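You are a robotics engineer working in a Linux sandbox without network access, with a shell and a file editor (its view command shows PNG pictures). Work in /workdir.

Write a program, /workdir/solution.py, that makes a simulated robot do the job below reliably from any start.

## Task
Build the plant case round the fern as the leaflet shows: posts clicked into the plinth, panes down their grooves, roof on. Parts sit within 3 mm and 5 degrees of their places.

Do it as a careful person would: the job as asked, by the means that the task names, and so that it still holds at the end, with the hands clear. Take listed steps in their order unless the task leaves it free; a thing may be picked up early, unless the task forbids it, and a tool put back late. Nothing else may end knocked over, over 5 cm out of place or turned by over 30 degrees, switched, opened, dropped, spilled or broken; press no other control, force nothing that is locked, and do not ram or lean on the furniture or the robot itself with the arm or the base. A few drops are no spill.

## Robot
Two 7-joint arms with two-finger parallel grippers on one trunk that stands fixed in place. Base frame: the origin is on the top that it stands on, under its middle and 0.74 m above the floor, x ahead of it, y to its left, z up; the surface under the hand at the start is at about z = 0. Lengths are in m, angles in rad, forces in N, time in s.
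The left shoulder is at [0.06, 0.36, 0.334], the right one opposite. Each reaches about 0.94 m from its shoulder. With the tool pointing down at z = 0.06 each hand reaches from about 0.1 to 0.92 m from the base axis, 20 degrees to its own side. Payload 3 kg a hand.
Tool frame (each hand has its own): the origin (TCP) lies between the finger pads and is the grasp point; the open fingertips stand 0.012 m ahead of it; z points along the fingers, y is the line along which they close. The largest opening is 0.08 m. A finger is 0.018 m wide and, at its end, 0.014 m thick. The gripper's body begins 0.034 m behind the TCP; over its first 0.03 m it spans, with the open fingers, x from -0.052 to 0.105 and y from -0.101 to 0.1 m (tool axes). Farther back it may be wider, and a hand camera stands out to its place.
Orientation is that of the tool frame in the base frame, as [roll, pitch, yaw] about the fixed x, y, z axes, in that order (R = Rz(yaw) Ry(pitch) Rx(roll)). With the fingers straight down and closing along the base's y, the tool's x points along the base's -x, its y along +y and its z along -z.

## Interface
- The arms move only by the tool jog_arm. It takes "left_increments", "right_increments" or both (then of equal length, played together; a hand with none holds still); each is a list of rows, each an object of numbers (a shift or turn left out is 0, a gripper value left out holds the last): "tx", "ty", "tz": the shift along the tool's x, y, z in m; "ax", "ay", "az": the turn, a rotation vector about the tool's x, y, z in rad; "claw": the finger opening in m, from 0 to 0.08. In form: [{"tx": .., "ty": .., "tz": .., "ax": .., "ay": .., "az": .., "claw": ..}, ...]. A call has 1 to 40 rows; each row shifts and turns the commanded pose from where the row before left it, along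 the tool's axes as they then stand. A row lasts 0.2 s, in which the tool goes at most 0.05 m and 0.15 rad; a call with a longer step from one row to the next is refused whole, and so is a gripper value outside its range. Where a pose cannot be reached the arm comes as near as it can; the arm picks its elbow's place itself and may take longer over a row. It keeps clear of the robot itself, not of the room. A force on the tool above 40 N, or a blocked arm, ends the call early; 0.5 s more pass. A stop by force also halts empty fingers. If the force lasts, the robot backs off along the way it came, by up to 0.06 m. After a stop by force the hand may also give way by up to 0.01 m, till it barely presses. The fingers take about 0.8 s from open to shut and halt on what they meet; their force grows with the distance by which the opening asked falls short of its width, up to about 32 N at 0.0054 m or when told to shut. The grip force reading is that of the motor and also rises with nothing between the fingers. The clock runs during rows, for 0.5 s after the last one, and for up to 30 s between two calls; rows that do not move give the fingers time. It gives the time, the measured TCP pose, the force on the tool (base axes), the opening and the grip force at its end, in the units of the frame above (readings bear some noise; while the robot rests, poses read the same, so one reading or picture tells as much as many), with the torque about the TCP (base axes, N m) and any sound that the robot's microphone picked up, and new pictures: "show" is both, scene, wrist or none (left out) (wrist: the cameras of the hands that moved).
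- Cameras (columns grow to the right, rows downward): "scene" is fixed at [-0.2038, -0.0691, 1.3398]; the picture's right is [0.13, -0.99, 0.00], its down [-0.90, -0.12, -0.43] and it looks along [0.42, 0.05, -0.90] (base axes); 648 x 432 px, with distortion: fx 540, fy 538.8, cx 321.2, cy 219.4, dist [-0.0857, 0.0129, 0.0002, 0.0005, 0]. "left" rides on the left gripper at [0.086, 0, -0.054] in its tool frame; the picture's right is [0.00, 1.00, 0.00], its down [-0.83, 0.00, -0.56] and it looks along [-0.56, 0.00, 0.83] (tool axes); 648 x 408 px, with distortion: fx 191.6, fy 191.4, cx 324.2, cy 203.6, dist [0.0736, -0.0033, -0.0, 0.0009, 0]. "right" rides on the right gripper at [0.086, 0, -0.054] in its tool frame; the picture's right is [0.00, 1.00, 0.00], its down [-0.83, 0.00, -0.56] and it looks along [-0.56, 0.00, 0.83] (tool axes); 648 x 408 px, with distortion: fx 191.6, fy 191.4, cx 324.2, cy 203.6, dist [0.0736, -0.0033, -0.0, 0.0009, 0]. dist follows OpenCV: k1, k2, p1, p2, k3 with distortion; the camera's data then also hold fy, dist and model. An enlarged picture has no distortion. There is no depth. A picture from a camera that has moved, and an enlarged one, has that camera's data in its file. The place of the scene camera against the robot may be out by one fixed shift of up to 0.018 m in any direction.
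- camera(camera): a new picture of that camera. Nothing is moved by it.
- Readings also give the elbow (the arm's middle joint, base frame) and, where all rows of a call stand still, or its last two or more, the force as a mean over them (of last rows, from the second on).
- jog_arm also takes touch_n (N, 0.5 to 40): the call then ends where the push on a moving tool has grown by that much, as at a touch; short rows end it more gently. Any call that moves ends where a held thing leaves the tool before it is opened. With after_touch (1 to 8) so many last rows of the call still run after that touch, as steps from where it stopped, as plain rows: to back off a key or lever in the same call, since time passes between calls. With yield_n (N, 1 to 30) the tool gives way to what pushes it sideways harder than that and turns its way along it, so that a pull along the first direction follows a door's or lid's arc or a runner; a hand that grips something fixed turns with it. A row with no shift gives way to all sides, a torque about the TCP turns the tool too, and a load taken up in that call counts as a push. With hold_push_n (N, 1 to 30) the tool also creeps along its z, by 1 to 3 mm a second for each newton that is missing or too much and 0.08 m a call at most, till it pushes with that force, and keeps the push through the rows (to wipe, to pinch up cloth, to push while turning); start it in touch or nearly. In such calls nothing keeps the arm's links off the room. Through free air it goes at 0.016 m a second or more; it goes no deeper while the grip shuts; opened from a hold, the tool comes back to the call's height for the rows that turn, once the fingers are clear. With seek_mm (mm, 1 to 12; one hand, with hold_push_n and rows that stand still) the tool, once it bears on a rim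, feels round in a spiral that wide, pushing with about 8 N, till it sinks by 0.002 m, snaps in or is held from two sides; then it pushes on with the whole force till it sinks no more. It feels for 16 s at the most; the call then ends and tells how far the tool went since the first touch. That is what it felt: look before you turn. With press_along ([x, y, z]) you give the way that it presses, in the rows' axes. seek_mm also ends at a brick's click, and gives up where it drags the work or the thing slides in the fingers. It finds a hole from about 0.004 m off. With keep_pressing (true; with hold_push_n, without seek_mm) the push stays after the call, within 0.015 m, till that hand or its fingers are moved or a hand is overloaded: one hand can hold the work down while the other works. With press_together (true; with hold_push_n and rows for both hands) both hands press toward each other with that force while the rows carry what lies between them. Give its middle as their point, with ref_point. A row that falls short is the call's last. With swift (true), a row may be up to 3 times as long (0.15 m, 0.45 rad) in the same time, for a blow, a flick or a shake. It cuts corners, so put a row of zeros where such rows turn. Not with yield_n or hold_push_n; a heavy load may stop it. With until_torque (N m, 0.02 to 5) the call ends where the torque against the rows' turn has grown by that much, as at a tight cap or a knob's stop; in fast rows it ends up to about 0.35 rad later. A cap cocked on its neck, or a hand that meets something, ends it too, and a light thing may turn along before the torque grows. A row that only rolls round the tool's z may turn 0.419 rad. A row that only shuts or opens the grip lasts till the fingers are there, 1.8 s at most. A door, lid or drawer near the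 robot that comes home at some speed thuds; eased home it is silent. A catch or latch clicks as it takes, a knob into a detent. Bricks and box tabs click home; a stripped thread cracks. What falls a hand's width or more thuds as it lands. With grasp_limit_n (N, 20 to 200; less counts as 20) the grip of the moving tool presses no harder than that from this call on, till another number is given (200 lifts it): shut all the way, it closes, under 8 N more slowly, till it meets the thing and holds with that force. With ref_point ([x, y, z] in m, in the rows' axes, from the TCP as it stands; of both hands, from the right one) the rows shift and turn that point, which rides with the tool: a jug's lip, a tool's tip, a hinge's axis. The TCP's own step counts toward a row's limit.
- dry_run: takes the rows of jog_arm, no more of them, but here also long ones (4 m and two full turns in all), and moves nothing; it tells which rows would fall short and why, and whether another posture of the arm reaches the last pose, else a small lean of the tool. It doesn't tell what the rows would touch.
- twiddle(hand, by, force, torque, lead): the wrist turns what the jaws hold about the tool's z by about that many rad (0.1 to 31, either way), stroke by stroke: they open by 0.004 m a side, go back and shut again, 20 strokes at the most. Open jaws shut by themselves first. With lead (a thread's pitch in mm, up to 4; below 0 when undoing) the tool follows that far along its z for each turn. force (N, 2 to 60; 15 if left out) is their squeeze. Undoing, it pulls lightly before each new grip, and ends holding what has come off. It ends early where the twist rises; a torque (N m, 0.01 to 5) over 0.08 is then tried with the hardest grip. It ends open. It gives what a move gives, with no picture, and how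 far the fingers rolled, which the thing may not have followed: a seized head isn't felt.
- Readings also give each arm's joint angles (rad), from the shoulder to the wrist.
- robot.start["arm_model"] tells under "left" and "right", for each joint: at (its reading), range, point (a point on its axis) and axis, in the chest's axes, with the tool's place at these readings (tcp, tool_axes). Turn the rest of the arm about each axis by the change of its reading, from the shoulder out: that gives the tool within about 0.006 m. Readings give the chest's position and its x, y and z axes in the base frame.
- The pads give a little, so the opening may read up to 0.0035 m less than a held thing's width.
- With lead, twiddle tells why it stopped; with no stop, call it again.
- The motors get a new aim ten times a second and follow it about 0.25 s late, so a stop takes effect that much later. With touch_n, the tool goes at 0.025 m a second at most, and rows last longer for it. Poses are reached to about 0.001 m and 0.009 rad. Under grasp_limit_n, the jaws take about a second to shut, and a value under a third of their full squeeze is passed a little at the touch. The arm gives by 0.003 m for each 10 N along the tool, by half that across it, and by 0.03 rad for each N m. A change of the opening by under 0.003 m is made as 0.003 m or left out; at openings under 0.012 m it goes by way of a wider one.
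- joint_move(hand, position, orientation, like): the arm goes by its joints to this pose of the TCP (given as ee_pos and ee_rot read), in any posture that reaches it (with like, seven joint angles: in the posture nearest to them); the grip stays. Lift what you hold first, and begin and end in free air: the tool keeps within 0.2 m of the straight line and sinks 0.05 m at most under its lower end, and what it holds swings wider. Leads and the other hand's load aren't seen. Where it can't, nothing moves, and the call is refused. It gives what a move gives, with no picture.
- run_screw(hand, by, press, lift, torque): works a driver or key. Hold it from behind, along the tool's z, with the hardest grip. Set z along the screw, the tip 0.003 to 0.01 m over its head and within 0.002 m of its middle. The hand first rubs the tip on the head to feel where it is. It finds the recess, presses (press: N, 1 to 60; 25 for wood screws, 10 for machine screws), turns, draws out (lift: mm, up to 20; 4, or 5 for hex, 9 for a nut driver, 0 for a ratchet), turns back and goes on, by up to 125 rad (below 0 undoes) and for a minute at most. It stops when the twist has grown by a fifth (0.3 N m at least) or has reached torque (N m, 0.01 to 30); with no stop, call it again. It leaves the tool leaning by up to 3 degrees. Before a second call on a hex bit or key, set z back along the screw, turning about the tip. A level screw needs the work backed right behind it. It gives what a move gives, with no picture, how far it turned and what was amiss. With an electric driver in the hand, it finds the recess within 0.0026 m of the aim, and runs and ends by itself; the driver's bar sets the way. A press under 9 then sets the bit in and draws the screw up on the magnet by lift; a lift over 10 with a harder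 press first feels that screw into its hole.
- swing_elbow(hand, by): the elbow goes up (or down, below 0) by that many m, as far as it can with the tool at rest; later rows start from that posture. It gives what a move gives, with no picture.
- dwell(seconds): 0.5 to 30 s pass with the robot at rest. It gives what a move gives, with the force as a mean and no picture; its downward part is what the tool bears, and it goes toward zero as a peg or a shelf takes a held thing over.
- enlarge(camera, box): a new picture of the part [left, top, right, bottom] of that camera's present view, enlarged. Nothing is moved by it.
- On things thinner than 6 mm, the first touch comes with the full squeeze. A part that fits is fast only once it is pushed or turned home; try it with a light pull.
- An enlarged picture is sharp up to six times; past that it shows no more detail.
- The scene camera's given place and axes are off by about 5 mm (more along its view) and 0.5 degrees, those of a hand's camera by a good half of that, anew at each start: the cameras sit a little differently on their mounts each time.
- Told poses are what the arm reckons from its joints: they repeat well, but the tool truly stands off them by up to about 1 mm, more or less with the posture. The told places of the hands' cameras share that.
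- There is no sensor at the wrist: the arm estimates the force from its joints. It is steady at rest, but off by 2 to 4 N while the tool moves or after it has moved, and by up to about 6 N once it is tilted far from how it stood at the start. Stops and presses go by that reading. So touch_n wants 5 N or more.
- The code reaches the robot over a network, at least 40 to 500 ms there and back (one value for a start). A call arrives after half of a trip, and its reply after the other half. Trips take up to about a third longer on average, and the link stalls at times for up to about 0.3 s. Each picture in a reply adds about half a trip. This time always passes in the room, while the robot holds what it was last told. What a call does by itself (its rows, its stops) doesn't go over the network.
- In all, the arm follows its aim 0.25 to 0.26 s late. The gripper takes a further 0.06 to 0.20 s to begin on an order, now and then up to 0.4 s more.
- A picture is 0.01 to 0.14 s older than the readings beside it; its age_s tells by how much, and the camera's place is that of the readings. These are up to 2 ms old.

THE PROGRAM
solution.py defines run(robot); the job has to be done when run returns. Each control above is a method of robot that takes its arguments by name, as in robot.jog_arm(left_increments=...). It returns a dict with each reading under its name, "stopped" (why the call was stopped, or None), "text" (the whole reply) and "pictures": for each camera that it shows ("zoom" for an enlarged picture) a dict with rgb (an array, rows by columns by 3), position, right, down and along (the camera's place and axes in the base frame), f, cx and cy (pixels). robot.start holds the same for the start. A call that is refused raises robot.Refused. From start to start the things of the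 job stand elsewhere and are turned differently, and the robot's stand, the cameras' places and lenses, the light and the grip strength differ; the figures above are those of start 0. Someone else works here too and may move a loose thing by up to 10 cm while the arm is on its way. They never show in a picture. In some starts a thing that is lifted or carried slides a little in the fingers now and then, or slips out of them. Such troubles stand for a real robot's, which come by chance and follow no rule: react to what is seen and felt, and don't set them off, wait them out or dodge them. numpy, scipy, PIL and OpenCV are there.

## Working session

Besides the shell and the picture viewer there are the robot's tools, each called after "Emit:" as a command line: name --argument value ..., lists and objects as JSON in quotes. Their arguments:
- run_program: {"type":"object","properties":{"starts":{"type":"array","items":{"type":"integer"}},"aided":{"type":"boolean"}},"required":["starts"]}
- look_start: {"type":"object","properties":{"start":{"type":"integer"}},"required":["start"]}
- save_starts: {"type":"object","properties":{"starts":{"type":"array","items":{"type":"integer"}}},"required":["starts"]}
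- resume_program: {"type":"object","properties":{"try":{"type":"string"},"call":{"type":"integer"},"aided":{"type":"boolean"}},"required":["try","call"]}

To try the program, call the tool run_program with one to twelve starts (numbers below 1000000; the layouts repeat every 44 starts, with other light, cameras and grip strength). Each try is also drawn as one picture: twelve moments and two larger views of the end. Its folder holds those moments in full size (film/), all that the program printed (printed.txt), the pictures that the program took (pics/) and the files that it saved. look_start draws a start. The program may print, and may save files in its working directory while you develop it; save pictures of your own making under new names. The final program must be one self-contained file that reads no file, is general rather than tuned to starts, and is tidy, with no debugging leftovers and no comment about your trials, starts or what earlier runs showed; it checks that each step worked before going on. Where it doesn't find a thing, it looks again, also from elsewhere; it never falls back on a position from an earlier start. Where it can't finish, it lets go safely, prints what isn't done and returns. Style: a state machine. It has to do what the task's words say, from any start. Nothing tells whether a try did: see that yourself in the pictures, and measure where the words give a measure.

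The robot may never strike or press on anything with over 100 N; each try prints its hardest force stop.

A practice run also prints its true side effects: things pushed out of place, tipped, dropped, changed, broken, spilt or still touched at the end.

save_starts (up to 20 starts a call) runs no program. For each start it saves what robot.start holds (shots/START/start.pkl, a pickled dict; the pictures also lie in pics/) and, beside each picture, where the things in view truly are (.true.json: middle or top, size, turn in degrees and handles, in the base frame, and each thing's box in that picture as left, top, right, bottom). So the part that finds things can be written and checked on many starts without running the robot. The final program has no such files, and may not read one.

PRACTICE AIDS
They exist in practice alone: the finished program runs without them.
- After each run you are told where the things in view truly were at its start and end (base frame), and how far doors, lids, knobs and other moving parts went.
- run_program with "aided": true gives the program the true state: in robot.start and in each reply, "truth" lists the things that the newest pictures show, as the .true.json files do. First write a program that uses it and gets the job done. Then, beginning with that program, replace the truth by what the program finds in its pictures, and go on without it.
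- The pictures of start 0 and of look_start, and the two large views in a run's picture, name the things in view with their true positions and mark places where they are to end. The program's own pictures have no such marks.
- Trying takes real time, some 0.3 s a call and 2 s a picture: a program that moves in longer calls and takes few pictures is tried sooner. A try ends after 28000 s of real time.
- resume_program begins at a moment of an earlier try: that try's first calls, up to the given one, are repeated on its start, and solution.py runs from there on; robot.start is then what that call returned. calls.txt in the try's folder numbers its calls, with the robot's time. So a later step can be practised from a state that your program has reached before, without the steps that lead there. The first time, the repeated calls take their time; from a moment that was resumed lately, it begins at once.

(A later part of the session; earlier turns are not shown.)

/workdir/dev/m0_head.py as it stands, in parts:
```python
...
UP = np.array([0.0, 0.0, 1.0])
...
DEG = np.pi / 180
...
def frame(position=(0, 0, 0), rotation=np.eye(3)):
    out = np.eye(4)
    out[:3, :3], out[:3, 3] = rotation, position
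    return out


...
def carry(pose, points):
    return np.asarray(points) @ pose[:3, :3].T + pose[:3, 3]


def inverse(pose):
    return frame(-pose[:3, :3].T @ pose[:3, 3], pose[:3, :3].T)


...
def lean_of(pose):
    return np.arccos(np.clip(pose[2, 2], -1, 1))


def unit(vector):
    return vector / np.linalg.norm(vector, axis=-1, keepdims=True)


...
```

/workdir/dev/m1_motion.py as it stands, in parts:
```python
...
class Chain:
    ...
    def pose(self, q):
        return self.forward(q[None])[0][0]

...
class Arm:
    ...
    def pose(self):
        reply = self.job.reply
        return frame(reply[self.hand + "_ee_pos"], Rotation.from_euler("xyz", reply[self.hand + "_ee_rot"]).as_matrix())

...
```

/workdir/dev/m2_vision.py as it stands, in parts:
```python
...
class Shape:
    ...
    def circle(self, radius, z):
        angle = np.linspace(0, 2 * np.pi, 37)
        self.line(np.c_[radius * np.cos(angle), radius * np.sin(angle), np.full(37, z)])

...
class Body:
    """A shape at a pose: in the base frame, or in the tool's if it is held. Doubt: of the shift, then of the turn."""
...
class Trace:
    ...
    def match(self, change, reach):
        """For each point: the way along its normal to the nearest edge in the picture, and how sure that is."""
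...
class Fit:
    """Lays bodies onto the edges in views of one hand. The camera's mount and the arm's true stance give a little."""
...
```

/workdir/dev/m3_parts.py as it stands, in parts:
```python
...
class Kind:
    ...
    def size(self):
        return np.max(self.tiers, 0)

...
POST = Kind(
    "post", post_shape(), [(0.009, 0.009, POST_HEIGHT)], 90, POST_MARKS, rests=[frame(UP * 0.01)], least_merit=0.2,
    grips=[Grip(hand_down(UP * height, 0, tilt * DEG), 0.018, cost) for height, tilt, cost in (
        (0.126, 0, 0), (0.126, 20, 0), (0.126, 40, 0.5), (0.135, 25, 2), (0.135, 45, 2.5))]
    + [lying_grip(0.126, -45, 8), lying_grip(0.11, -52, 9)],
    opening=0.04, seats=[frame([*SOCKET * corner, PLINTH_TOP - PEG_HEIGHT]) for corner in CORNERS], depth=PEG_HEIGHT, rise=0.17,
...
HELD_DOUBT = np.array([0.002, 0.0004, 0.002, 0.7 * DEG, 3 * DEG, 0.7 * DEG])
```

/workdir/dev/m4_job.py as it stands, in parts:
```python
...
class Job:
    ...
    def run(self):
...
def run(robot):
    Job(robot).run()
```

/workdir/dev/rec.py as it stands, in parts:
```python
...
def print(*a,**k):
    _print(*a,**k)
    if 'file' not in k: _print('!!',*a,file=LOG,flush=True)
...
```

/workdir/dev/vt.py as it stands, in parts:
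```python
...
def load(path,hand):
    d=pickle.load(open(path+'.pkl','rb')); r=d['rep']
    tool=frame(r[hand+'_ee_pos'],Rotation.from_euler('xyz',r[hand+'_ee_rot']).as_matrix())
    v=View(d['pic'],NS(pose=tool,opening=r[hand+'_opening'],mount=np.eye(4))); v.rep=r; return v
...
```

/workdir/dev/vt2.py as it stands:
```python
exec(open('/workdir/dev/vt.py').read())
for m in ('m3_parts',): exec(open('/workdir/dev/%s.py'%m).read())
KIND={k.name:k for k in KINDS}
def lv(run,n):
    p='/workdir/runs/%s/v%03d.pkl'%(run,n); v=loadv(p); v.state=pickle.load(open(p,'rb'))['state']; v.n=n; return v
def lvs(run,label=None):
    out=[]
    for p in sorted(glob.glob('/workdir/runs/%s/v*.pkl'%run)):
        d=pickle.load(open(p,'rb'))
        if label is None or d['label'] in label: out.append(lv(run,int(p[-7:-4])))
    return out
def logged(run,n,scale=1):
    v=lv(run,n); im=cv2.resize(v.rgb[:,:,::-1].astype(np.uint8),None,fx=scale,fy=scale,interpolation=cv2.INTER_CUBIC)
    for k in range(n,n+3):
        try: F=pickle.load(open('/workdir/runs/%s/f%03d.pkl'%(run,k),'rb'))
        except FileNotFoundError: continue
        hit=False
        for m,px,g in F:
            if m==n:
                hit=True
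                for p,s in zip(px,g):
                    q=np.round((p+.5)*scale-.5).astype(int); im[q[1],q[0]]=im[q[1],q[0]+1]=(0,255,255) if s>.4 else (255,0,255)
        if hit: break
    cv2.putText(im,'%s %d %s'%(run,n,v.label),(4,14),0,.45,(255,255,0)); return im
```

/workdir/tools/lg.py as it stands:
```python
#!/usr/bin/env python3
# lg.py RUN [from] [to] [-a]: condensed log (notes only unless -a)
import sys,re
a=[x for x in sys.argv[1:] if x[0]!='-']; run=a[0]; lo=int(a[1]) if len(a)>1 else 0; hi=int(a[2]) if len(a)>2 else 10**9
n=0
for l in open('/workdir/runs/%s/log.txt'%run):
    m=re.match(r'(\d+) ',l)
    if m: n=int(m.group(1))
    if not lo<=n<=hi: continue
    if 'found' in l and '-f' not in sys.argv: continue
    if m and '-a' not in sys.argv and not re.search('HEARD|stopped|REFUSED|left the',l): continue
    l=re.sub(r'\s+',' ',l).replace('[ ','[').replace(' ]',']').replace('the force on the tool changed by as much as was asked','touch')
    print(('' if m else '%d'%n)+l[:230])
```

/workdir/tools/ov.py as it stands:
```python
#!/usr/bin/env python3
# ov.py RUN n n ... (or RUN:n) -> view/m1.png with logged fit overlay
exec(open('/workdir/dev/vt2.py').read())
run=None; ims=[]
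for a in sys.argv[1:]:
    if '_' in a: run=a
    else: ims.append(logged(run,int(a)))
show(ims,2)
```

View /workdir/runs/024_start0/film.png

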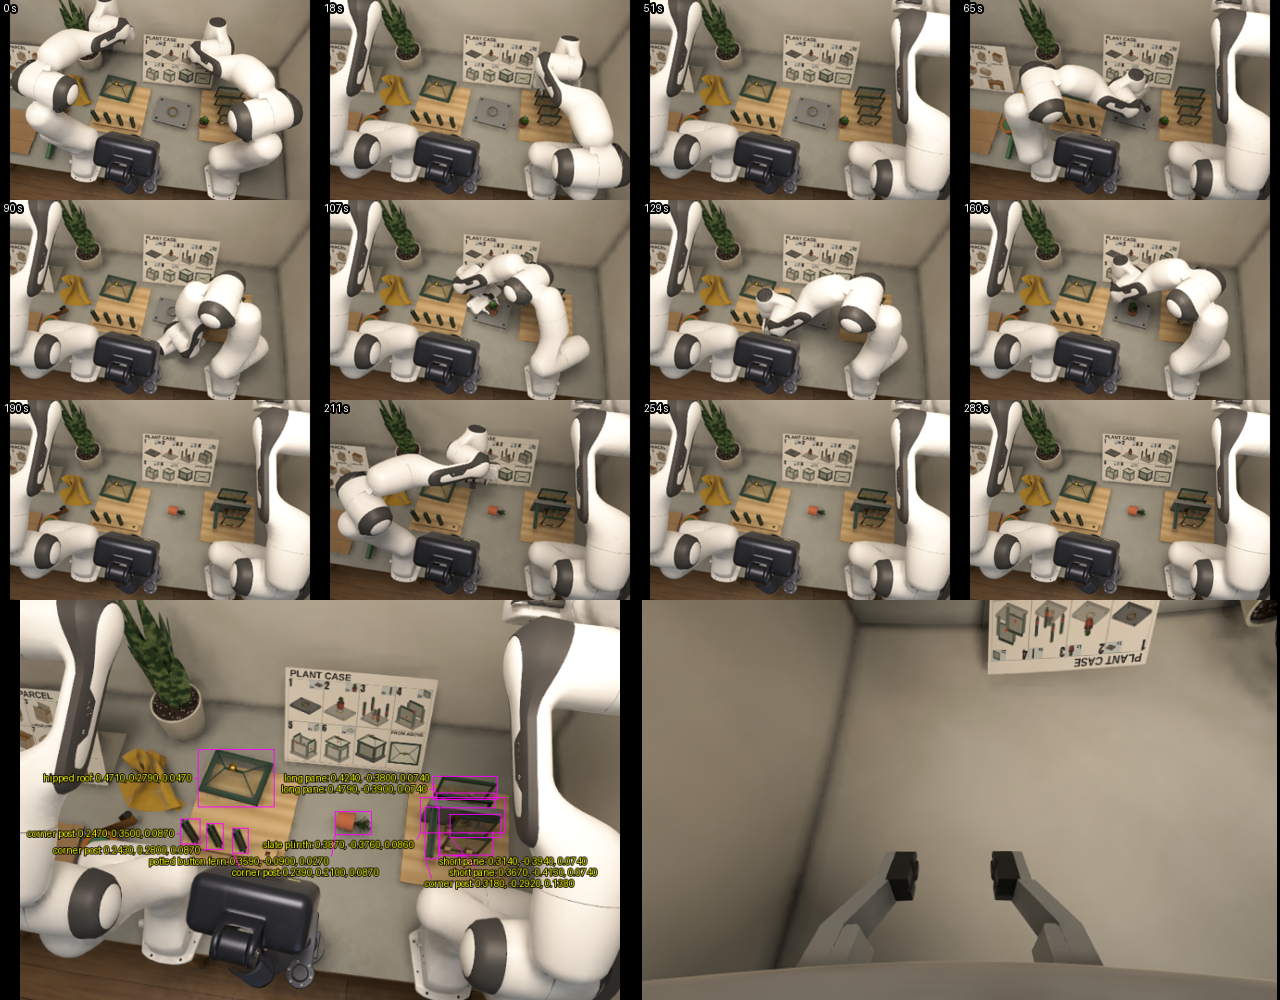

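```bash
cd /workdir && python3 tools/lg.py 024_start0 76 92 -a | cut -c1-210; echo; python3 tools/lg.py 024_start7 50 100 | grep -v "^31\|truth" | cut -c1-210;  tail -5 runs/024_start41/log.txt | cut -c1-200; cat runs/024_start41/printed.txt; ls runs/024_start41; tail -3 runs/024_start41/calls.txt
```

```text
76 line_up camera {'camera': 'right'} 
77 line_up enlarge {'camera': 'right', 'box': [265, 130, 373, 198]} 
77 # both <case [355.2 -64.7 0.7] rot [-0.01 0.01 81.37] sup 0.57/25> <post held [-1.1 -0.9 116.6] rot [179.83 0.92 179.75] sup 0.47/33> 
77 truth slate plinth [0.354, -0.064, 0.015] yaw -98.0 tilt 0 mine-true [1.2 -0.7 0.7] yaw 81.4 tilt 0.0 
77 truth corner post [0.426, 0.005, 0.096] yaw -99.0 tilt 1 mine-true [1. 0.9 9.7] yaw 81.5 tilt 0.4 
78 enter jog right t 155.6 [0.4261, 0.0066, 0.1426] [3.133, -0.021, -1.724] F [-0.6, 0.5, -0.4] o 0.0181 {'touch_n': 12, 'e': '-0.5 -0.1 -0.7'} 
79 enter jog right t 156.6 [0.4264, 0.0068, 0.143] [3.135, -0.021, -1.723] F [-0.5, 0.0, -0.2] o 0.0181 {'touch_n': 12, 'e': '-0.4 0.1 -0.3'} 
79 # hover <post held [-1.1 -0.9 116.6] rot [179.83 0.92 179.75] sup 0.47/33> [-0.1869 0.0753 -0.3106] 
79 truth corner post [0.426, 0.006, 0.092] yaw -99.0 tilt 1 mine-true [0.7 -0.2 9.4] yaw 81.5 tilt 0.3 
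80 enter jog right t 158.9 [0.4267, 0.0067, 0.1343] [3.135, -0.021, -1.723] F [-0.9, 1.0, 0.6] o 0.0181 {'touch_n': 6, 'e': '-0.1 0.0 4.7'} stopped in row 7 (right hand): touch 
80 # entered 0.0050 
81 lower jog right t 160.2 [0.4271, 0.0074, 0.1345] [3.133, -0.023, -1.722] F [-1.5, 1.0, 0.7] o 0.0181 {'touch_n': 12, 'e': '0.3 0.7 5.2'} stopped in row 1 (right hand): touch 
82 lower jog right t 161.4 [0.4271, 0.0076, 0.1343] [3.135, -0.023, -1.724] F [-2.6, 0.2, 10.6] o 0.0181 {'touch_n': 12, 'e': '0.3 0.9 5.0'} 
83 lower jog right t 162.6 [0.4261, 0.0067, 0.1333] [3.138, -0.019, -1.724] F [-5.5, -0.8, -0.2] o 0.0181 {'touch_n': 12, 'e': '-0.7 0.0 9.0'} stopped in row 1 (right hand): touch HEARD snap 
84 lower jog right t 163.6 [0.4262, 0.0067, 0.1333] [3.138, -0.019, -1.724] F [-8.1, -3.0, 9.3] o 0.0181 {'touch_n': 12, 'e': '-0.6 0.0 4.0'} 
85 lower jog right t 164.9 [0.4261, 0.0066, 0.1333] [3.138, -0.019, -1.724] F [-4.2, -1.2, 3.2] o 0.0181 {'touch_n': 7, 'e': '-0.7 -0.1 17.0'} stopped in row 3 (right hand): touch 
86 lower jog right t 166.2 [0.426, 0.0066, 0.1333] [3.14, -0.019, -1.724] F [-1.4, 0.7, -0.6] o 0.0181 {'touch_n': 7, 'e': '-0.8 -0.1 13.0'} stopped in row 2 (right hand): touch 
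86 # lowered 0.0090 
87 back_out jog right t 167.5 [0.4256, 0.0057, 0.1433] [-3.14, -0.017, -1.723] F [-0.7, -2.0, -13.0] o 0.0181 {'e': '-1.2 -1.0 -5.0'} 
88 line_up jog right t 168.5 [0.4261, 0.0062, 0.1425] [3.138, -0.021, -1.723] F [1.1, 0.8, -8.9] o 0.0181 {'touch_n': 12, 'e': '0.5 -0.2 -2.8'} 
89 line_up camera {'camera': 'right'} 
90 line_up enlarge {'camera': 'right', 'box': [264, 133, 372, 201]} 
90 # both <case [353.8 -62. 1.7] rot [0.02 -0.03 81.67] sup 0.17/25> <post held [-8.5 -2.6 115.7] rot [179.06 3.87 179.69] sup 0.48/31> 
90 truth slate plinth [0.357, -0.06, 0.02] yaw -98.0 tilt 3 mine-true [-3.2 -2. -3.3] yaw 81.7 tilt 0.0 
90 truth corner post [0.427, 0.008, 0.091] yaw -99.0 tilt 3 mine-true [0.7 0.6 10.5] yaw 81.6 tilt 2.8 
90!! line_up: the case is not where it was seen 
91 recover jog right t 173.6 [0.4254, 0.0059, 0.3426] [-3.137, -0.021, -1.73] F [0.5, 0.4, -17.1] o 0.0193 {'e': '-0.2 -0.5 -0.2'} 
92 survey joi right t 175.6 [0.3892, -0.3621, 0.7946] [-3.126, 0.628, -3.131] F [-3.3, -1.9, -16.8] o 0.0192 {'e': '-3.2 -2.4 2.1'} 

51 # sight <fern [455.3 -50.4 48.3] rot [44.12 -89.67 27.21] sup 0.70/0> 
53 # sight <fern [454.9 -50.3 48.2] rot [48.93 -89.69 22.42] sup 0.73/0> 
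61 # both <case [384.9 -80.3 -0.4] rot [-0. -0.01 164.1] sup 0.47/8> <fern held [-38.1 0. 17.7] rot [180. 65. 180.] sup 0.51/6> 
63 # both <case [384.7 -80.1 -0.7] rot [-0. -0.01 164.12] sup 0.58/12> <fern held [-38.1 0. 17.7] rot [180. 65. 180.] sup 0.14/6> 
67 # hover <fern held [-38.1 0. 17.7] rot [180. 65. 180.] sup 0.14/6> [0.5222 0.1093 0.2293] 
68 enter jog right t 149.8 [0.385, -0.0804, 0.0639] [3.137, -1.138, -2.113] F [0.5, 1.8, 1.5] o 0.0542 {'touch_n': 6, 'e': '0.0 -0.1 3.3'} stopped in row 8 (right hand): touch 
68 # entered 0.0070 
68 # lowered 0.0006 
72 # check <case [384.8 -79.9 -0.8] rot [0.03 0.01 164.08] sup 0.59/46> <fern [384.9 -78.3 21.4] rot [0.07 -0.07 58.69] sup 0.66/54> [1.4 0.7 0.2] rot [0.09 -0.09 -0.] 
72 # plan post right 0.7615 [0. 0. 126.] rot [180. 0. 180.] 
76 # sight <post [239.4 139.1 11.8] rot [0.15 0.12 87.17] sup 0.56/0> 
82 # both <case [384.6 -79.8 -0.8] rot [-0.02 -0.01 163.93] sup 0.51/16> <post held [-3.8 1.1 118.5] rot [-179.68 1.44 -179.82] sup 0.53/10> 
86 # both <case [385. -80.1 -0.4] rot [0. -0.05 163.88] sup 0.49/26> <post held [-1.8 0.6 118.6] rot [-179.85 0.37 -179.9] sup 0.45/33> 
89 # hover <post held [-1.8 0.6 118.6] rot [-179.85 0.37 -179.9] sup 0.45/33> [-0.133 -0.1652 -0.1813] 
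90 enter jog right t 185.9 [0.4789, -0.0441, 0.1339] [-3.137, -0.014, -1.845] F [-0.9, 0.4, 0.4] o 0.0178 {'touch_n': 6, 'e': '0.2 0.8 3.5'} stopped in row 7 (right hand): touch 
90 # entered 0.0063 
93 lower jog right t 188.4 [0.4789, -0.0442, 0.1326] [-3.138, -0.014, -1.845] F [-5.6, -3.1, 21.4] o 0.0178 {'touch_n': 12, 'e': '-0.2 -0.3 2.4'} HEARD snap 
94 lower jog right t 189.7 [0.4789, -0.0444, 0.1326] [-3.135, -0.013, -1.847] F [0.6, 0.3, 0.2] o 0.0178 {'touch_n': 7, 'e': '-0.2 -0.5 13.8'} stopped in row 2 (right hand): touch 
95 lower jog right t 191.0 [0.4789, -0.0444, 0.1326] [-3.136, -0.012, -1.845] F [0.3, 0.0, 0.1] o 0.0178 {'touch_n': 7, 'e': '-0.2 -0.5 11.4'} stopped in row 4 (right hand): touch 
95 # lowered 0.0074 
100 # both <case [390. -80.5 0.5] rot [-0.01 0.01 163.21] sup 0.25/27> <post held [-7.4 -1.6 118.] rot [179.1 2.73 -179.87] sup 0.46/31> 
100!! line_up: the case is not where it was seen 
    truth short pane [0.378, -0.375, 0.075] yaw -90.0 tilt 1 mine-true [111.3  21.   -1.5] yaw 89.8 tilt 0.6
  # found 0.5986 <short pane [ 489.4 -394.1    8.4] rot [-0.46 -0.13 90.54] sup 0.36/0>
    truth short pane [0.378, -0.375, 0.075] yaw -90.0 tilt 1 mine-true [110.9 -19.3  -1.1] yaw 90.5 tilt 0.5
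  # found 0.5746 <short pane [ 430.  -354.7    8.6] rot [-0.21 -0.04 83.59] sup 0.31/0>
    truth short pane [0.378, -0.375, 0.075] yaw -90.0 tilt 1 mine-true [51.8 20.3 -0.9] yaw 83.6 tilt 0.2
calls.txt
f016.pkl
film
film.png
log.txt
pics
printed.txt
solution.py
start.pkl
v005.pkl
v007.pkl
v009.pkl
v012.pkl
v014.pkl
v016.pkl
14 18.7 s camera
15 20.3 s joint_move
16 20.4 s camera
```

```bash
cd /workdir && free -m; cat /sys/fs/cgroup/memory.max /sys/fs/cgroup/memory.peak /sys/fs/cgroup/memory.events 2>/dev/null; dmesg 2>/dev/null | tail -5; ls -la --time-style=full-iso runs/024_start41 runs/024_start43/v01* runs/024_start43/f016.pkl| cut -c24-; python3 tools/ov.py 024_start0 65 68 69
```

```text
               total        used        free      shared  buff/cache   available
Mem:            3984         360        3246          13         606        3624
Swap:              0           0           0
t   6866 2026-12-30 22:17:02.743649694 +0000 runs/024_start43/f016.pkl
t 330577 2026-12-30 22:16:34.319396999 +0000 runs/024_start43/v012.pkl
t 342283 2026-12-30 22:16:39.068639225 +0000 runs/024_start43/v014.pkl
t 339300 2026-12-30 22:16:44.565355496 +0000 runs/024_start43/v016.pkl
t 304996 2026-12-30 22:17:18.942313052 +0000 runs/024_start43/v018.pkl



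nt    4096 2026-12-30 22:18:58.303457265 +0000 .
nt    4096 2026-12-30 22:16:33.343450335 +0000 ..
nt     290 1970-01-01 00:00:00.000000000 +0000 calls.txt
nt    6554 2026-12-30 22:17:23.242212079 +0000 f016.pkl
nt    4096 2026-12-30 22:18:58.075457255 +0000 film
nt 1162038 1970-01-01 00:00:00.000000000 +0000 film.png
nt    5701 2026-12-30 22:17:23.242212079 +0000 log.txt
nt    4096 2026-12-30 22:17:07.863594323 +0000 pics
nt       0 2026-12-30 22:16:31.110496157 +0000 printed.txt
nt   89842 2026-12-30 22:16:30.813471234 +0000 solution.py
nt 2433159 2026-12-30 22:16:31.627450253 +0000 start.pkl
nt  355057 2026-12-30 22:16:43.267524562 +0000 v005.pkl
nt  357926 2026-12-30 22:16:47.507451013 +0000 v007.pkl
nt  348980 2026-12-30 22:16:51.459451201 +0000 v009.pkl
nt  335039 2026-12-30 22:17:00.355451627 +0000 v012.pkl
nt  352350 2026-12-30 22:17:04.221863517 +0000 v014.pkl
nt  351974 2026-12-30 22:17:07.905775466 +0000 v016.pkl
```

View /workdir/view/m1.png

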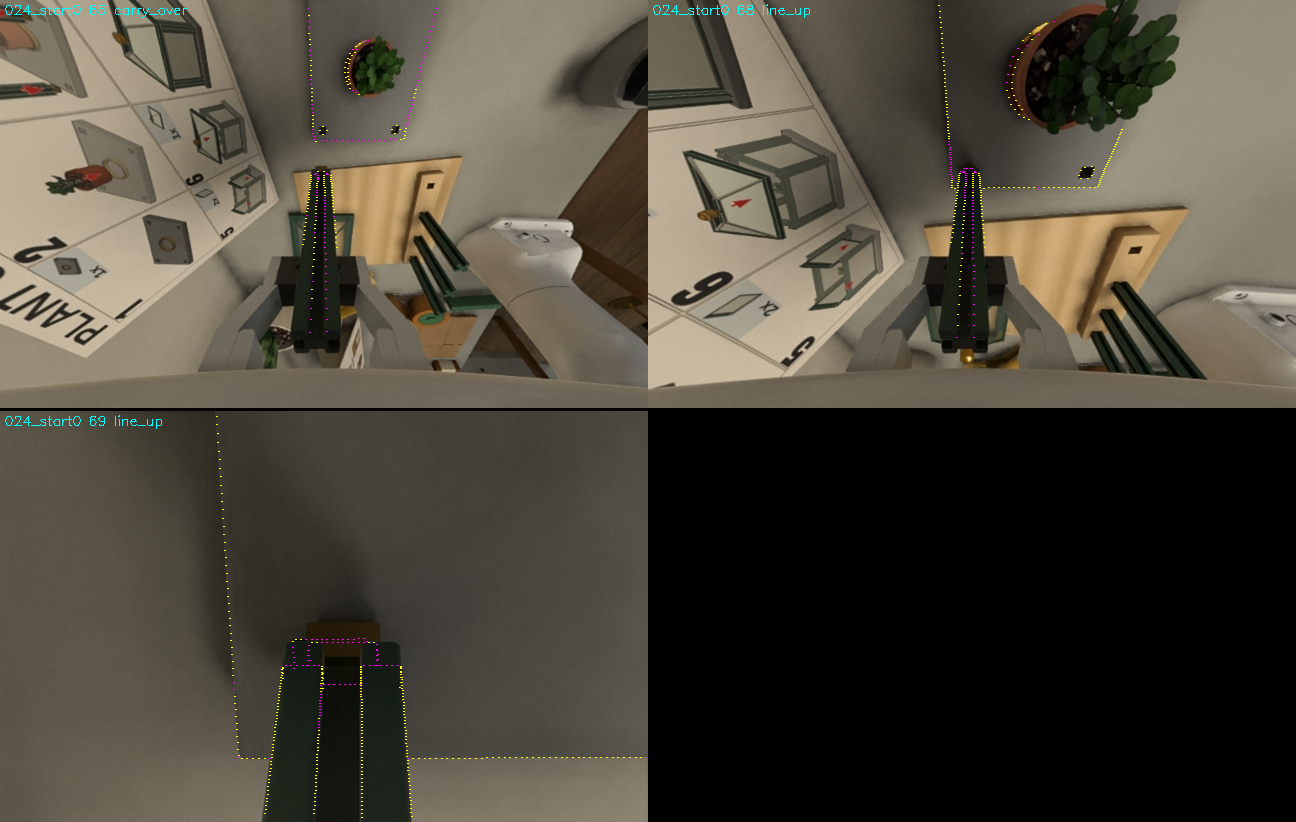

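```bash
cd /workdir && cat tools/ov.py dev/vt2.py; cat tools/slides.py
```

```text
#!/usr/bin/env python3
# ov.py RUN n n ... (or RUN:n) -> view/m1.png with logged fit overlay
exec(open('/workdir/dev/vt2.py').read())
run=None; ims=[]
for a in sys.argv[1:]:
    if '_' in a: run=a
    else: ims.append(logged(run,int(a)))
show(ims,2)
exec(open('/workdir/dev/vt.py').read())
for m in ('m3_parts',): exec(open('/workdir/dev/%s.py'%m).read())
KIND={k.name:k for k in KINDS}
def lv(run,n):
    p='/workdir/runs/%s/v%03d.pkl'%(run,n); v=loadv(p); v.state=pickle.load(open(p,'rb'))['state']; v.n=n; return v
def lvs(run,label=None):
    out=[]
    for p in sorted(glob.glob('/workdir/runs/%s/v*.pkl'%run)):
        d=pickle.load(open(p,'rb'))
        if label is None or d['label'] in label: out.append(lv(run,int(p[-7:-4])))
    return out
def logged(run,n,scale=1):
    v=lv(run,n); im=cv2.resize(v.rgb[:,:,::-1].astype(np.uint8),None,fx=scale,fy=scale,interpolation=cv2.INTER_CUBIC)
    for k in range(n,n+3):
        try: F=pickle.load(open('/workdir/runs/%s/f%03d.pkl'%(run,k),'rb'))
        except FileNotFoundError: continue
        hit=False
        for m,px,g in F:
            if m==n:
                hit=True
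                for p,s in zip(px,g):
                    q=np.round((p+.5)*scale-.5).astype(int); im[q[1],q[0]]=im[q[1],q[0]+1]=(0,255,255) if s>.4 else (255,0,255)
        if hit: break
    cv2.putText(im,'%s %d %s'%(run,n,v.label),(4,14),0,.45,(255,255,0)); return im
#!/usr/bin/env python3
# slides.py RUNGLOB: true in-hand offset (tool axes, mm) at first line_up picture of each held part
exec(open('/workdir/dev/vt2.py').read())
NM={'fern':'potted button fern','post':'corner post','roof':'hipped roof','long pane':'long pane','short pane':'short pane'}
for run in sorted(glob.glob('/workdir/runs/'+sys.argv[1])):
    out=[]; prev=None
    for p in sorted(glob.glob(run+'/v*.pkl')):
        d=pickle.load(open(p,'rb'))
        if d['label']=='line_up' and prev!='line_up' and d['state']['part']:
            n,pose,held=d['state']['part']; r=d['rep']; h=d['hand']; k=KIND[n]
            tool=frame(r[h+'_ee_pos'],Rotation.from_euler('xyz',r[h+'_ee_rot']).as_matrix()); c=carry(tool@pose,[0,0,k.size[2]/2])
            T=[t for t in r.get('truth',[]) if t['name']==NM[n]]
            if T:
                t=min(T,key=lambda t:np.linalg.norm(t['centre']-c)); e=(t['centre']-c)@tool[:3,:3]*1000
                out.append('%s%s:%s/%d'%(n[:2],p[-7:-4],','.join('%.0f'%x for x in e),t['tilt']))
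        prev=d['label']
    print(run[14:],' '.join(out))
```

```bash
cd /workdir && cat dev/vt.py | head -50; cat > /tmp/t2.py <<'E'
exec(open('/workdir/dev/vt2.py').read())
v=lv('024_start0',65); grip=POST.grips[0].pose; taken=inverse(grip); ims=[]
for s in (-7,0,7,14):
    b=Body(POST.shape,taken@frame(-UP*s/1000),HELD_DOUBT,held=True); f=Fit([v],[b]).run()
    print(s,b.pose[:3,3]*1000,b.support,b.seen)
    im=cv2.resize(v.rgb[:,:,::-1].astype(np.uint8),None,fx=3,fy=3,interpolation=cv2.INTER_CUBIC)
    im=np.clip((im/255.)**.6*255,0,255).astype(np.uint8)
    for t in f.last:
        w,su=t.match(np.zeros(len(f.state)),3); g=su*np.exp(-(w/t.sigma)**2/4)
        for p,x in zip(t.pixels,g): cv2.circle(im,tuple(np.round((p+.5)*3-.5).astype(int)),1,(0,255,255) if x>.4 else (255,0,255),-1)
    ims.append(im[450:1150,800:1120])
cv2.imwrite('/workdir/view/m1.png',np.hstack(ims))
E
python3 /tmp/t2.py
```

```text
import pickle,time,sys,json
from types import SimpleNamespace as NS
for m in ('m0_head','m1_motion','m2_vision','m2b_find'): exec(open('/workdir/dev/%s.py'%m).read())
np.set_printoptions(precision=2,suppress=True,linewidth=170)
def load(path,hand):
    d=pickle.load(open(path+'.pkl','rb')); r=d['rep']
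    tool=frame(r[hand+'_ee_pos'],Rotation.from_euler('xyz',r[hand+'_ee_rot']).as_matrix())
    v=View(d['pic'],NS(pose=tool,opening=r[hand+'_opening'],mount=np.eye(4))); v.rep=r; return v
def overlay(fit,view,scale=1):
    im=cv2.resize(view.rgb[:,:,::-1].astype(np.uint8),None,fx=scale,fy=scale,interpolation=cv2.INTER_CUBIC)
    for t in fit.last:
        if t.view is view:
            way,sure=t.match(np.zeros(len(fit.state)),3); g=sure*np.exp(-(way/t.sigma)**2/4)
            for p,s in zip(t.pixels,g):
                q=np.round((p+.5)*scale-.5).astype(int); im[q[1],q[0]]=im[q[1],q[0]+1]=(0,255,255) if s>.4 else (255,0,255)
    return im
def show(ims,cols=2,out='/workdir/view/m1.png'):
    h=max(i.shape[0] for i in ims); w=max(i.shape[1] for i in ims); rows=(len(ims)+cols-1)//cols
    M=np.zeros((rows*h,cols*w,3),np.uint8)
    for k,i in enumerate(ims): M[k//cols*h:k//cols*h+i.shape[0],k%cols*w:k%cols*w+i.shape[1]]=i
    cv2.imwrite(out,M)
def pp(p): return '%s rot %s'%(p[:3,3]*1000,Rotation.from_matrix(p[:3,:3]).as_euler('xyz',degrees=True))
STAND=lambda s,a: np.array([s,s,0,0,0,a])
import glob
def loadv(path):
    d=pickle.load(open(path,'rb')); r=d['rep']; hand=d['hand']; p=d['pic']; p['rgb']=cv2.imdecode(p['rgb'],1)[:,:,::-1]
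    tool=frame(r[hand+'_ee_pos'],Rotation.from_euler('xyz',r[hand+'_ee_rot']).as_matrix())
    v=View(p,NS(pose=tool,opening=r[hand+'_opening'],mount=d.get('mount',np.eye(4)))); v.rep=r; v.hand=hand; v.label=d['label']; v.path=path; return v
def loadrun(run): return [loadv(p) for p in sorted(glob.glob('/workdir/runs/%s/v*.pkl'%run))]
def things(views):
    th={}
    for v in views:
        for t in v.rep.get('truth',[]): th.setdefault(t['name'],{})[tuple(np.round(t['centre'],2))]=t
    return {k:list(x.values()) for k,x in th.items()}
def tpose(t,z=None): return upright([*t['centre'][:2],t['foot_top_z'][0] if z is None else z],t['yaw']*DEG)
def tune(params,objective,step=0.0004,sweeps=2,names=None):
    for s in range(sweeps):
        for k in (names or params):
            c=params[k]; r=[]
            for d in (-step,0,step):
                params[k]=c+d; r.append(objective(params))
            den=r[0]-2*r[1]+r[2]
            d=np.clip(0.5*(r[0]-r[2])/den,-2,2) if den<0 else 2*np.sign(r[2]-r[0])
            params[k]=c+d*step; print(k,'%.2f'%(params[k]*1000),'(%.1f %.1f %.1f)'%tuple(r),end=' | ',flush=True)
        print()
MOUNTS=pickle.load(open('/workdir/dev/mounts.pkl','rb'))

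def loadcal(run):
    V=loadrun(run)
    for v in V: v.arm.mount=MOUNTS[run,v.hand]
-7 [ -3.12  -1.51 118.68] 0.49211215252589663 10.84339899385215
0 [ -6.18  -1.57 125.82] 0.402807006922946 12.380460008440185
7 [ -3.07  -1.45 132.22] 0.3802810482608225 14.689891296469536
14 [ -6.22  -1.65 139.18] 0.348928659917064 13.938588233689101
```

View /workdir/view/m1.png

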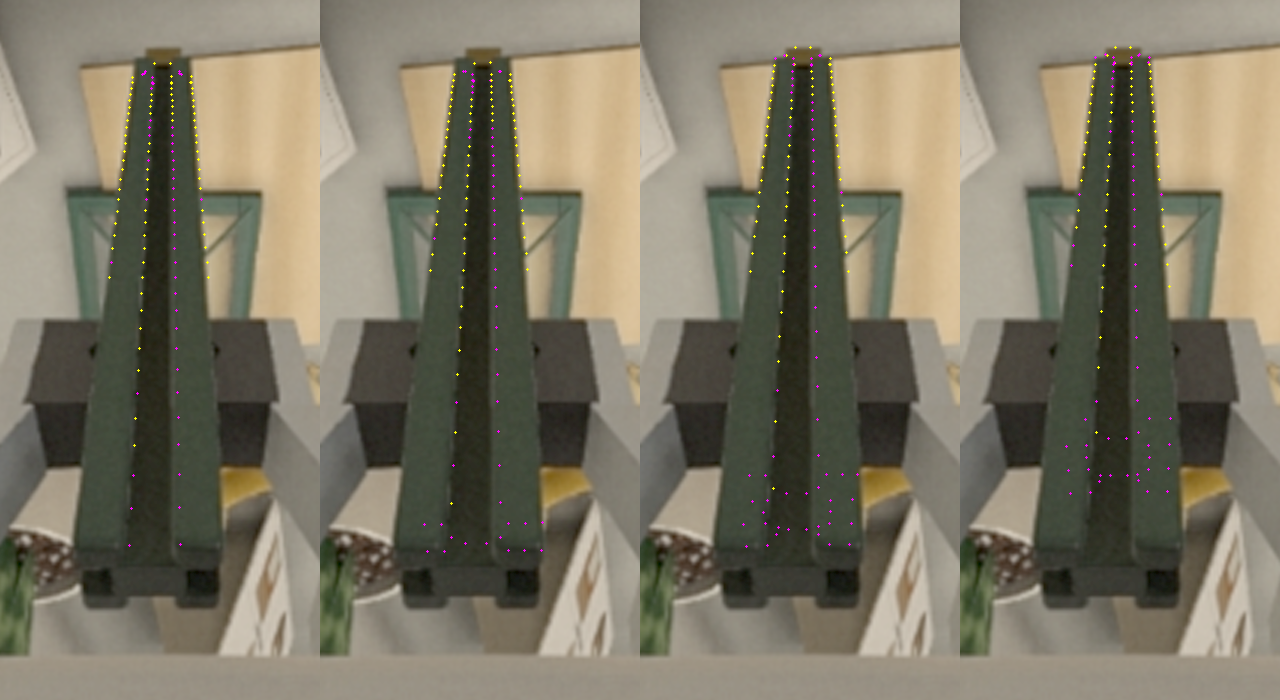

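```bash
cd /workdir && cat > tools/held.py <<'E'
#!/usr/bin/env python3
# held.py RUNGLOB: per carried part: true middle minus nominal (part axes, mm), true tilt; and my errors at the hover
exec(open('/workdir/dev/vt2.py').read())
import re,os
NM={'fern':'potted button fern','post':'corner post','roof':'hipped roof','long pane':'long pane','short pane':'short pane'}
for run in sorted(glob.glob('/workdir/runs/'+sys.argv[1])):
    out=[]; prev=None
    for p in sorted(glob.glob(run+'/v*.pkl')):
        d=pickle.load(open(p,'rb'))
        if d['label']=='carry_over' and d['state']['part']:
            n,pose,held=d['state']['part']; r=d['rep']; h=d['hand']; k=KIND[n]
            tool=frame(r[h+'_ee_pos'],Rotation.from_euler('xyz',r[h+'_ee_rot']).as_matrix()); c=carry(tool@pose,[0,0,k.size[2]/2])
            T=[t for t in r.get('truth',[]) if t['name']==NM[n]]
            if T:
                t=min(T,key=lambda t:np.linalg.norm(t['centre']-c)); X=unit(tool[:3,0]*[1,1,0]); e=(t['centre']-c)@np.array([X,np.cross(UP,X),UP]).T*1000
                tilt=180-lean_of(inverse(pose))/DEG
                out.append('%s%s%s(%.0f) %s/%d%s'%(n[:2],h[0].upper(),p[-7:-4],tilt,','.join('%.0f'%x for x in e),t['tilt'],' <<<' if np.abs(e).max()>2.6 or t['tilt']>2 else ''))
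    print(run[14:],' | '.join(out))
E
python3 tools/held.py '024*'; grep -h -E "left the|HEARD [^s]" runs/024*/log.txt | cut -c1-250
```

```text
024_start0 feR044(65) 0,-1,0/0 | poR065(0) 0,0,1/0
024_start1 feR058(65) -0,1,-1/1 | poR092(0) 2,0,1/1 | poR131(0) 2,-0,1/0 | poR156(0) -2,1,0/0 | poL190(40) -0,0,-0/0 | loR217(0) 2,0,-1/1 | loR246(0) -0,1,0/0 | shL282(0) -0,1,-1/0 | shL308(0) -0,-0,-1/0 | roL338(0) 0,-0,0/0
024_start2 feL041(65) 1,-1,0/0 | poR062(0) 0,0,1/1 | poR087(0) 0,1,-20/0 <<< | feR246(72) 1,0,-0/0 | poR283(20) 1,-0,0/0 | poL308(40) 1,-1,1/1 | loR339(0) -1,0,-0/0 | loR365(0) -1,-0,-1/0 | shL394(0) 1,-1,-1/0 | shL423(0) 1,-1,-1/1 | shL436(1) -0,-1,-0/1 | roR468(0) -2,1,-0/0
024_start20 feR044(65) 0,0,1/0 | poR062(0) -0,-0,-0/0 | poR092(0) 0,0,1/0 | poR119(40) 2,0,-1/0 | poL145(40) -1,1,0/0 | loR175(0) 0,0,-1/0 | loR208(0) 1,0,-0/0 | shL241(0) -0,-0,-1/0 | shL270(0) -1,0,-1/0 | roL298(0) 0,1,1/0
024_start24 
024_start28 feR043(65) 0,1,-1/0 | poR061(0) 0,-1,-0/0 | poR101(20) -1,-1,-2/0 | poL129(40) 2,-0,-0/0 | poR153(20) 0,-0,0/1 | loR179(0) -1,0,-1/0 | loR203(0) 0,-0,-2/0 | shL233(0) -1,0,-1/0 | shL257(0) -1,1,-2/0 | roL281(0) -0,1,1/0
024_start3 feR044(65) -0,-0,1/0 | poR065(0) -2,-0,-20/0 <<< | poR086(0) -1,-0,1/0 | poR115(20) 2,-0,-1/0 | poL141(40) -1,1,-0/0 | loR175(0) 1,-0,-0/0 | loR202(0) 1,-1,-1/0 | shL234(0) -1,0,-2/0 | shL263(0) -0,0,-1/0 | roL289(0) -0,-0,1/0 | roL301(0) -0,1,0/0
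024_start4 feL042(0) -0,-0,1/1 | poL064(40) 1,-0,-1/0 | poR093(20) 1,0,0/0 | poL119(40) -1,-0,-0/0 | poR143(20) -0,1,1/0 | loL175(0) 20,0,-6/23 <<< | loR261(0) 0,-0,-0/0 | shL289(0) -2,-0,-2/0 | shL339(0) -1,0,-1/0 | roL369(0) -0,-0,0/0
024_start41 
024_start43 feL056(65) -1,-0,1/0 | poR080(0) 1,1,1/0 | poR102(0) 2,0,0/0 | poR129(20) 0,0,0/0 | poL155(40) 0,-0,0/0 | loR183(0) -2,0,-1/0 | loR213(0) -2,0,-0/0 | shL245(0) -0,0,-2/0 | shL286(0) 1,-0,-1/0 | roR316(0) 0,0,0/0
024_start6 feR058(65) -1,0,1/0 | poR079(0) -1,0,1/0 | poR105(0) -0,0,-1/0 | poR130(20) 1,1,0/0 | poL158(40) -0,1,-0/1 | loR189(0) 1,-0,-1/0 | loR217(0) 1,0,-1/0 | shL249(0) -2,1,-0/0 | shL281(0) -1,1,-2/0 | roL341(0) -1,1,1/0
024_start7 feR061(65) -0,1,-1/0 | poR082(0) 1,-0,1/1
93 survey joi left t 176.5 [0.3931, 0.3598, 0.7926] [3.138, 0.642, 3.14] F [1.0, 1.3, 1.2] o 0.0799 {'e': '69.1 39.1 462.0'} stopped (right hand): the held thing left the tool HEARD thud, thud
214 recover jog right t 301.7 [0.4337, -0.1088, 0.2907] [-3.133, 0.066, -1.595] F [-0.3, -0.6, 1.1] o 0.0 {'e': '0.1 0.4 -51.1'} stopped in row 8 (right hand): the held thing left the tool HEARD thud
102 survey joi right t 199.7 [0.3896, -0.3613, 0.794] [-3.112, 0.614, -3.117] F [-0.8, -1.4, -13.4] o 0.0227 {'e': '-2.8 -1.2 1.3'}  HEARD thud
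```

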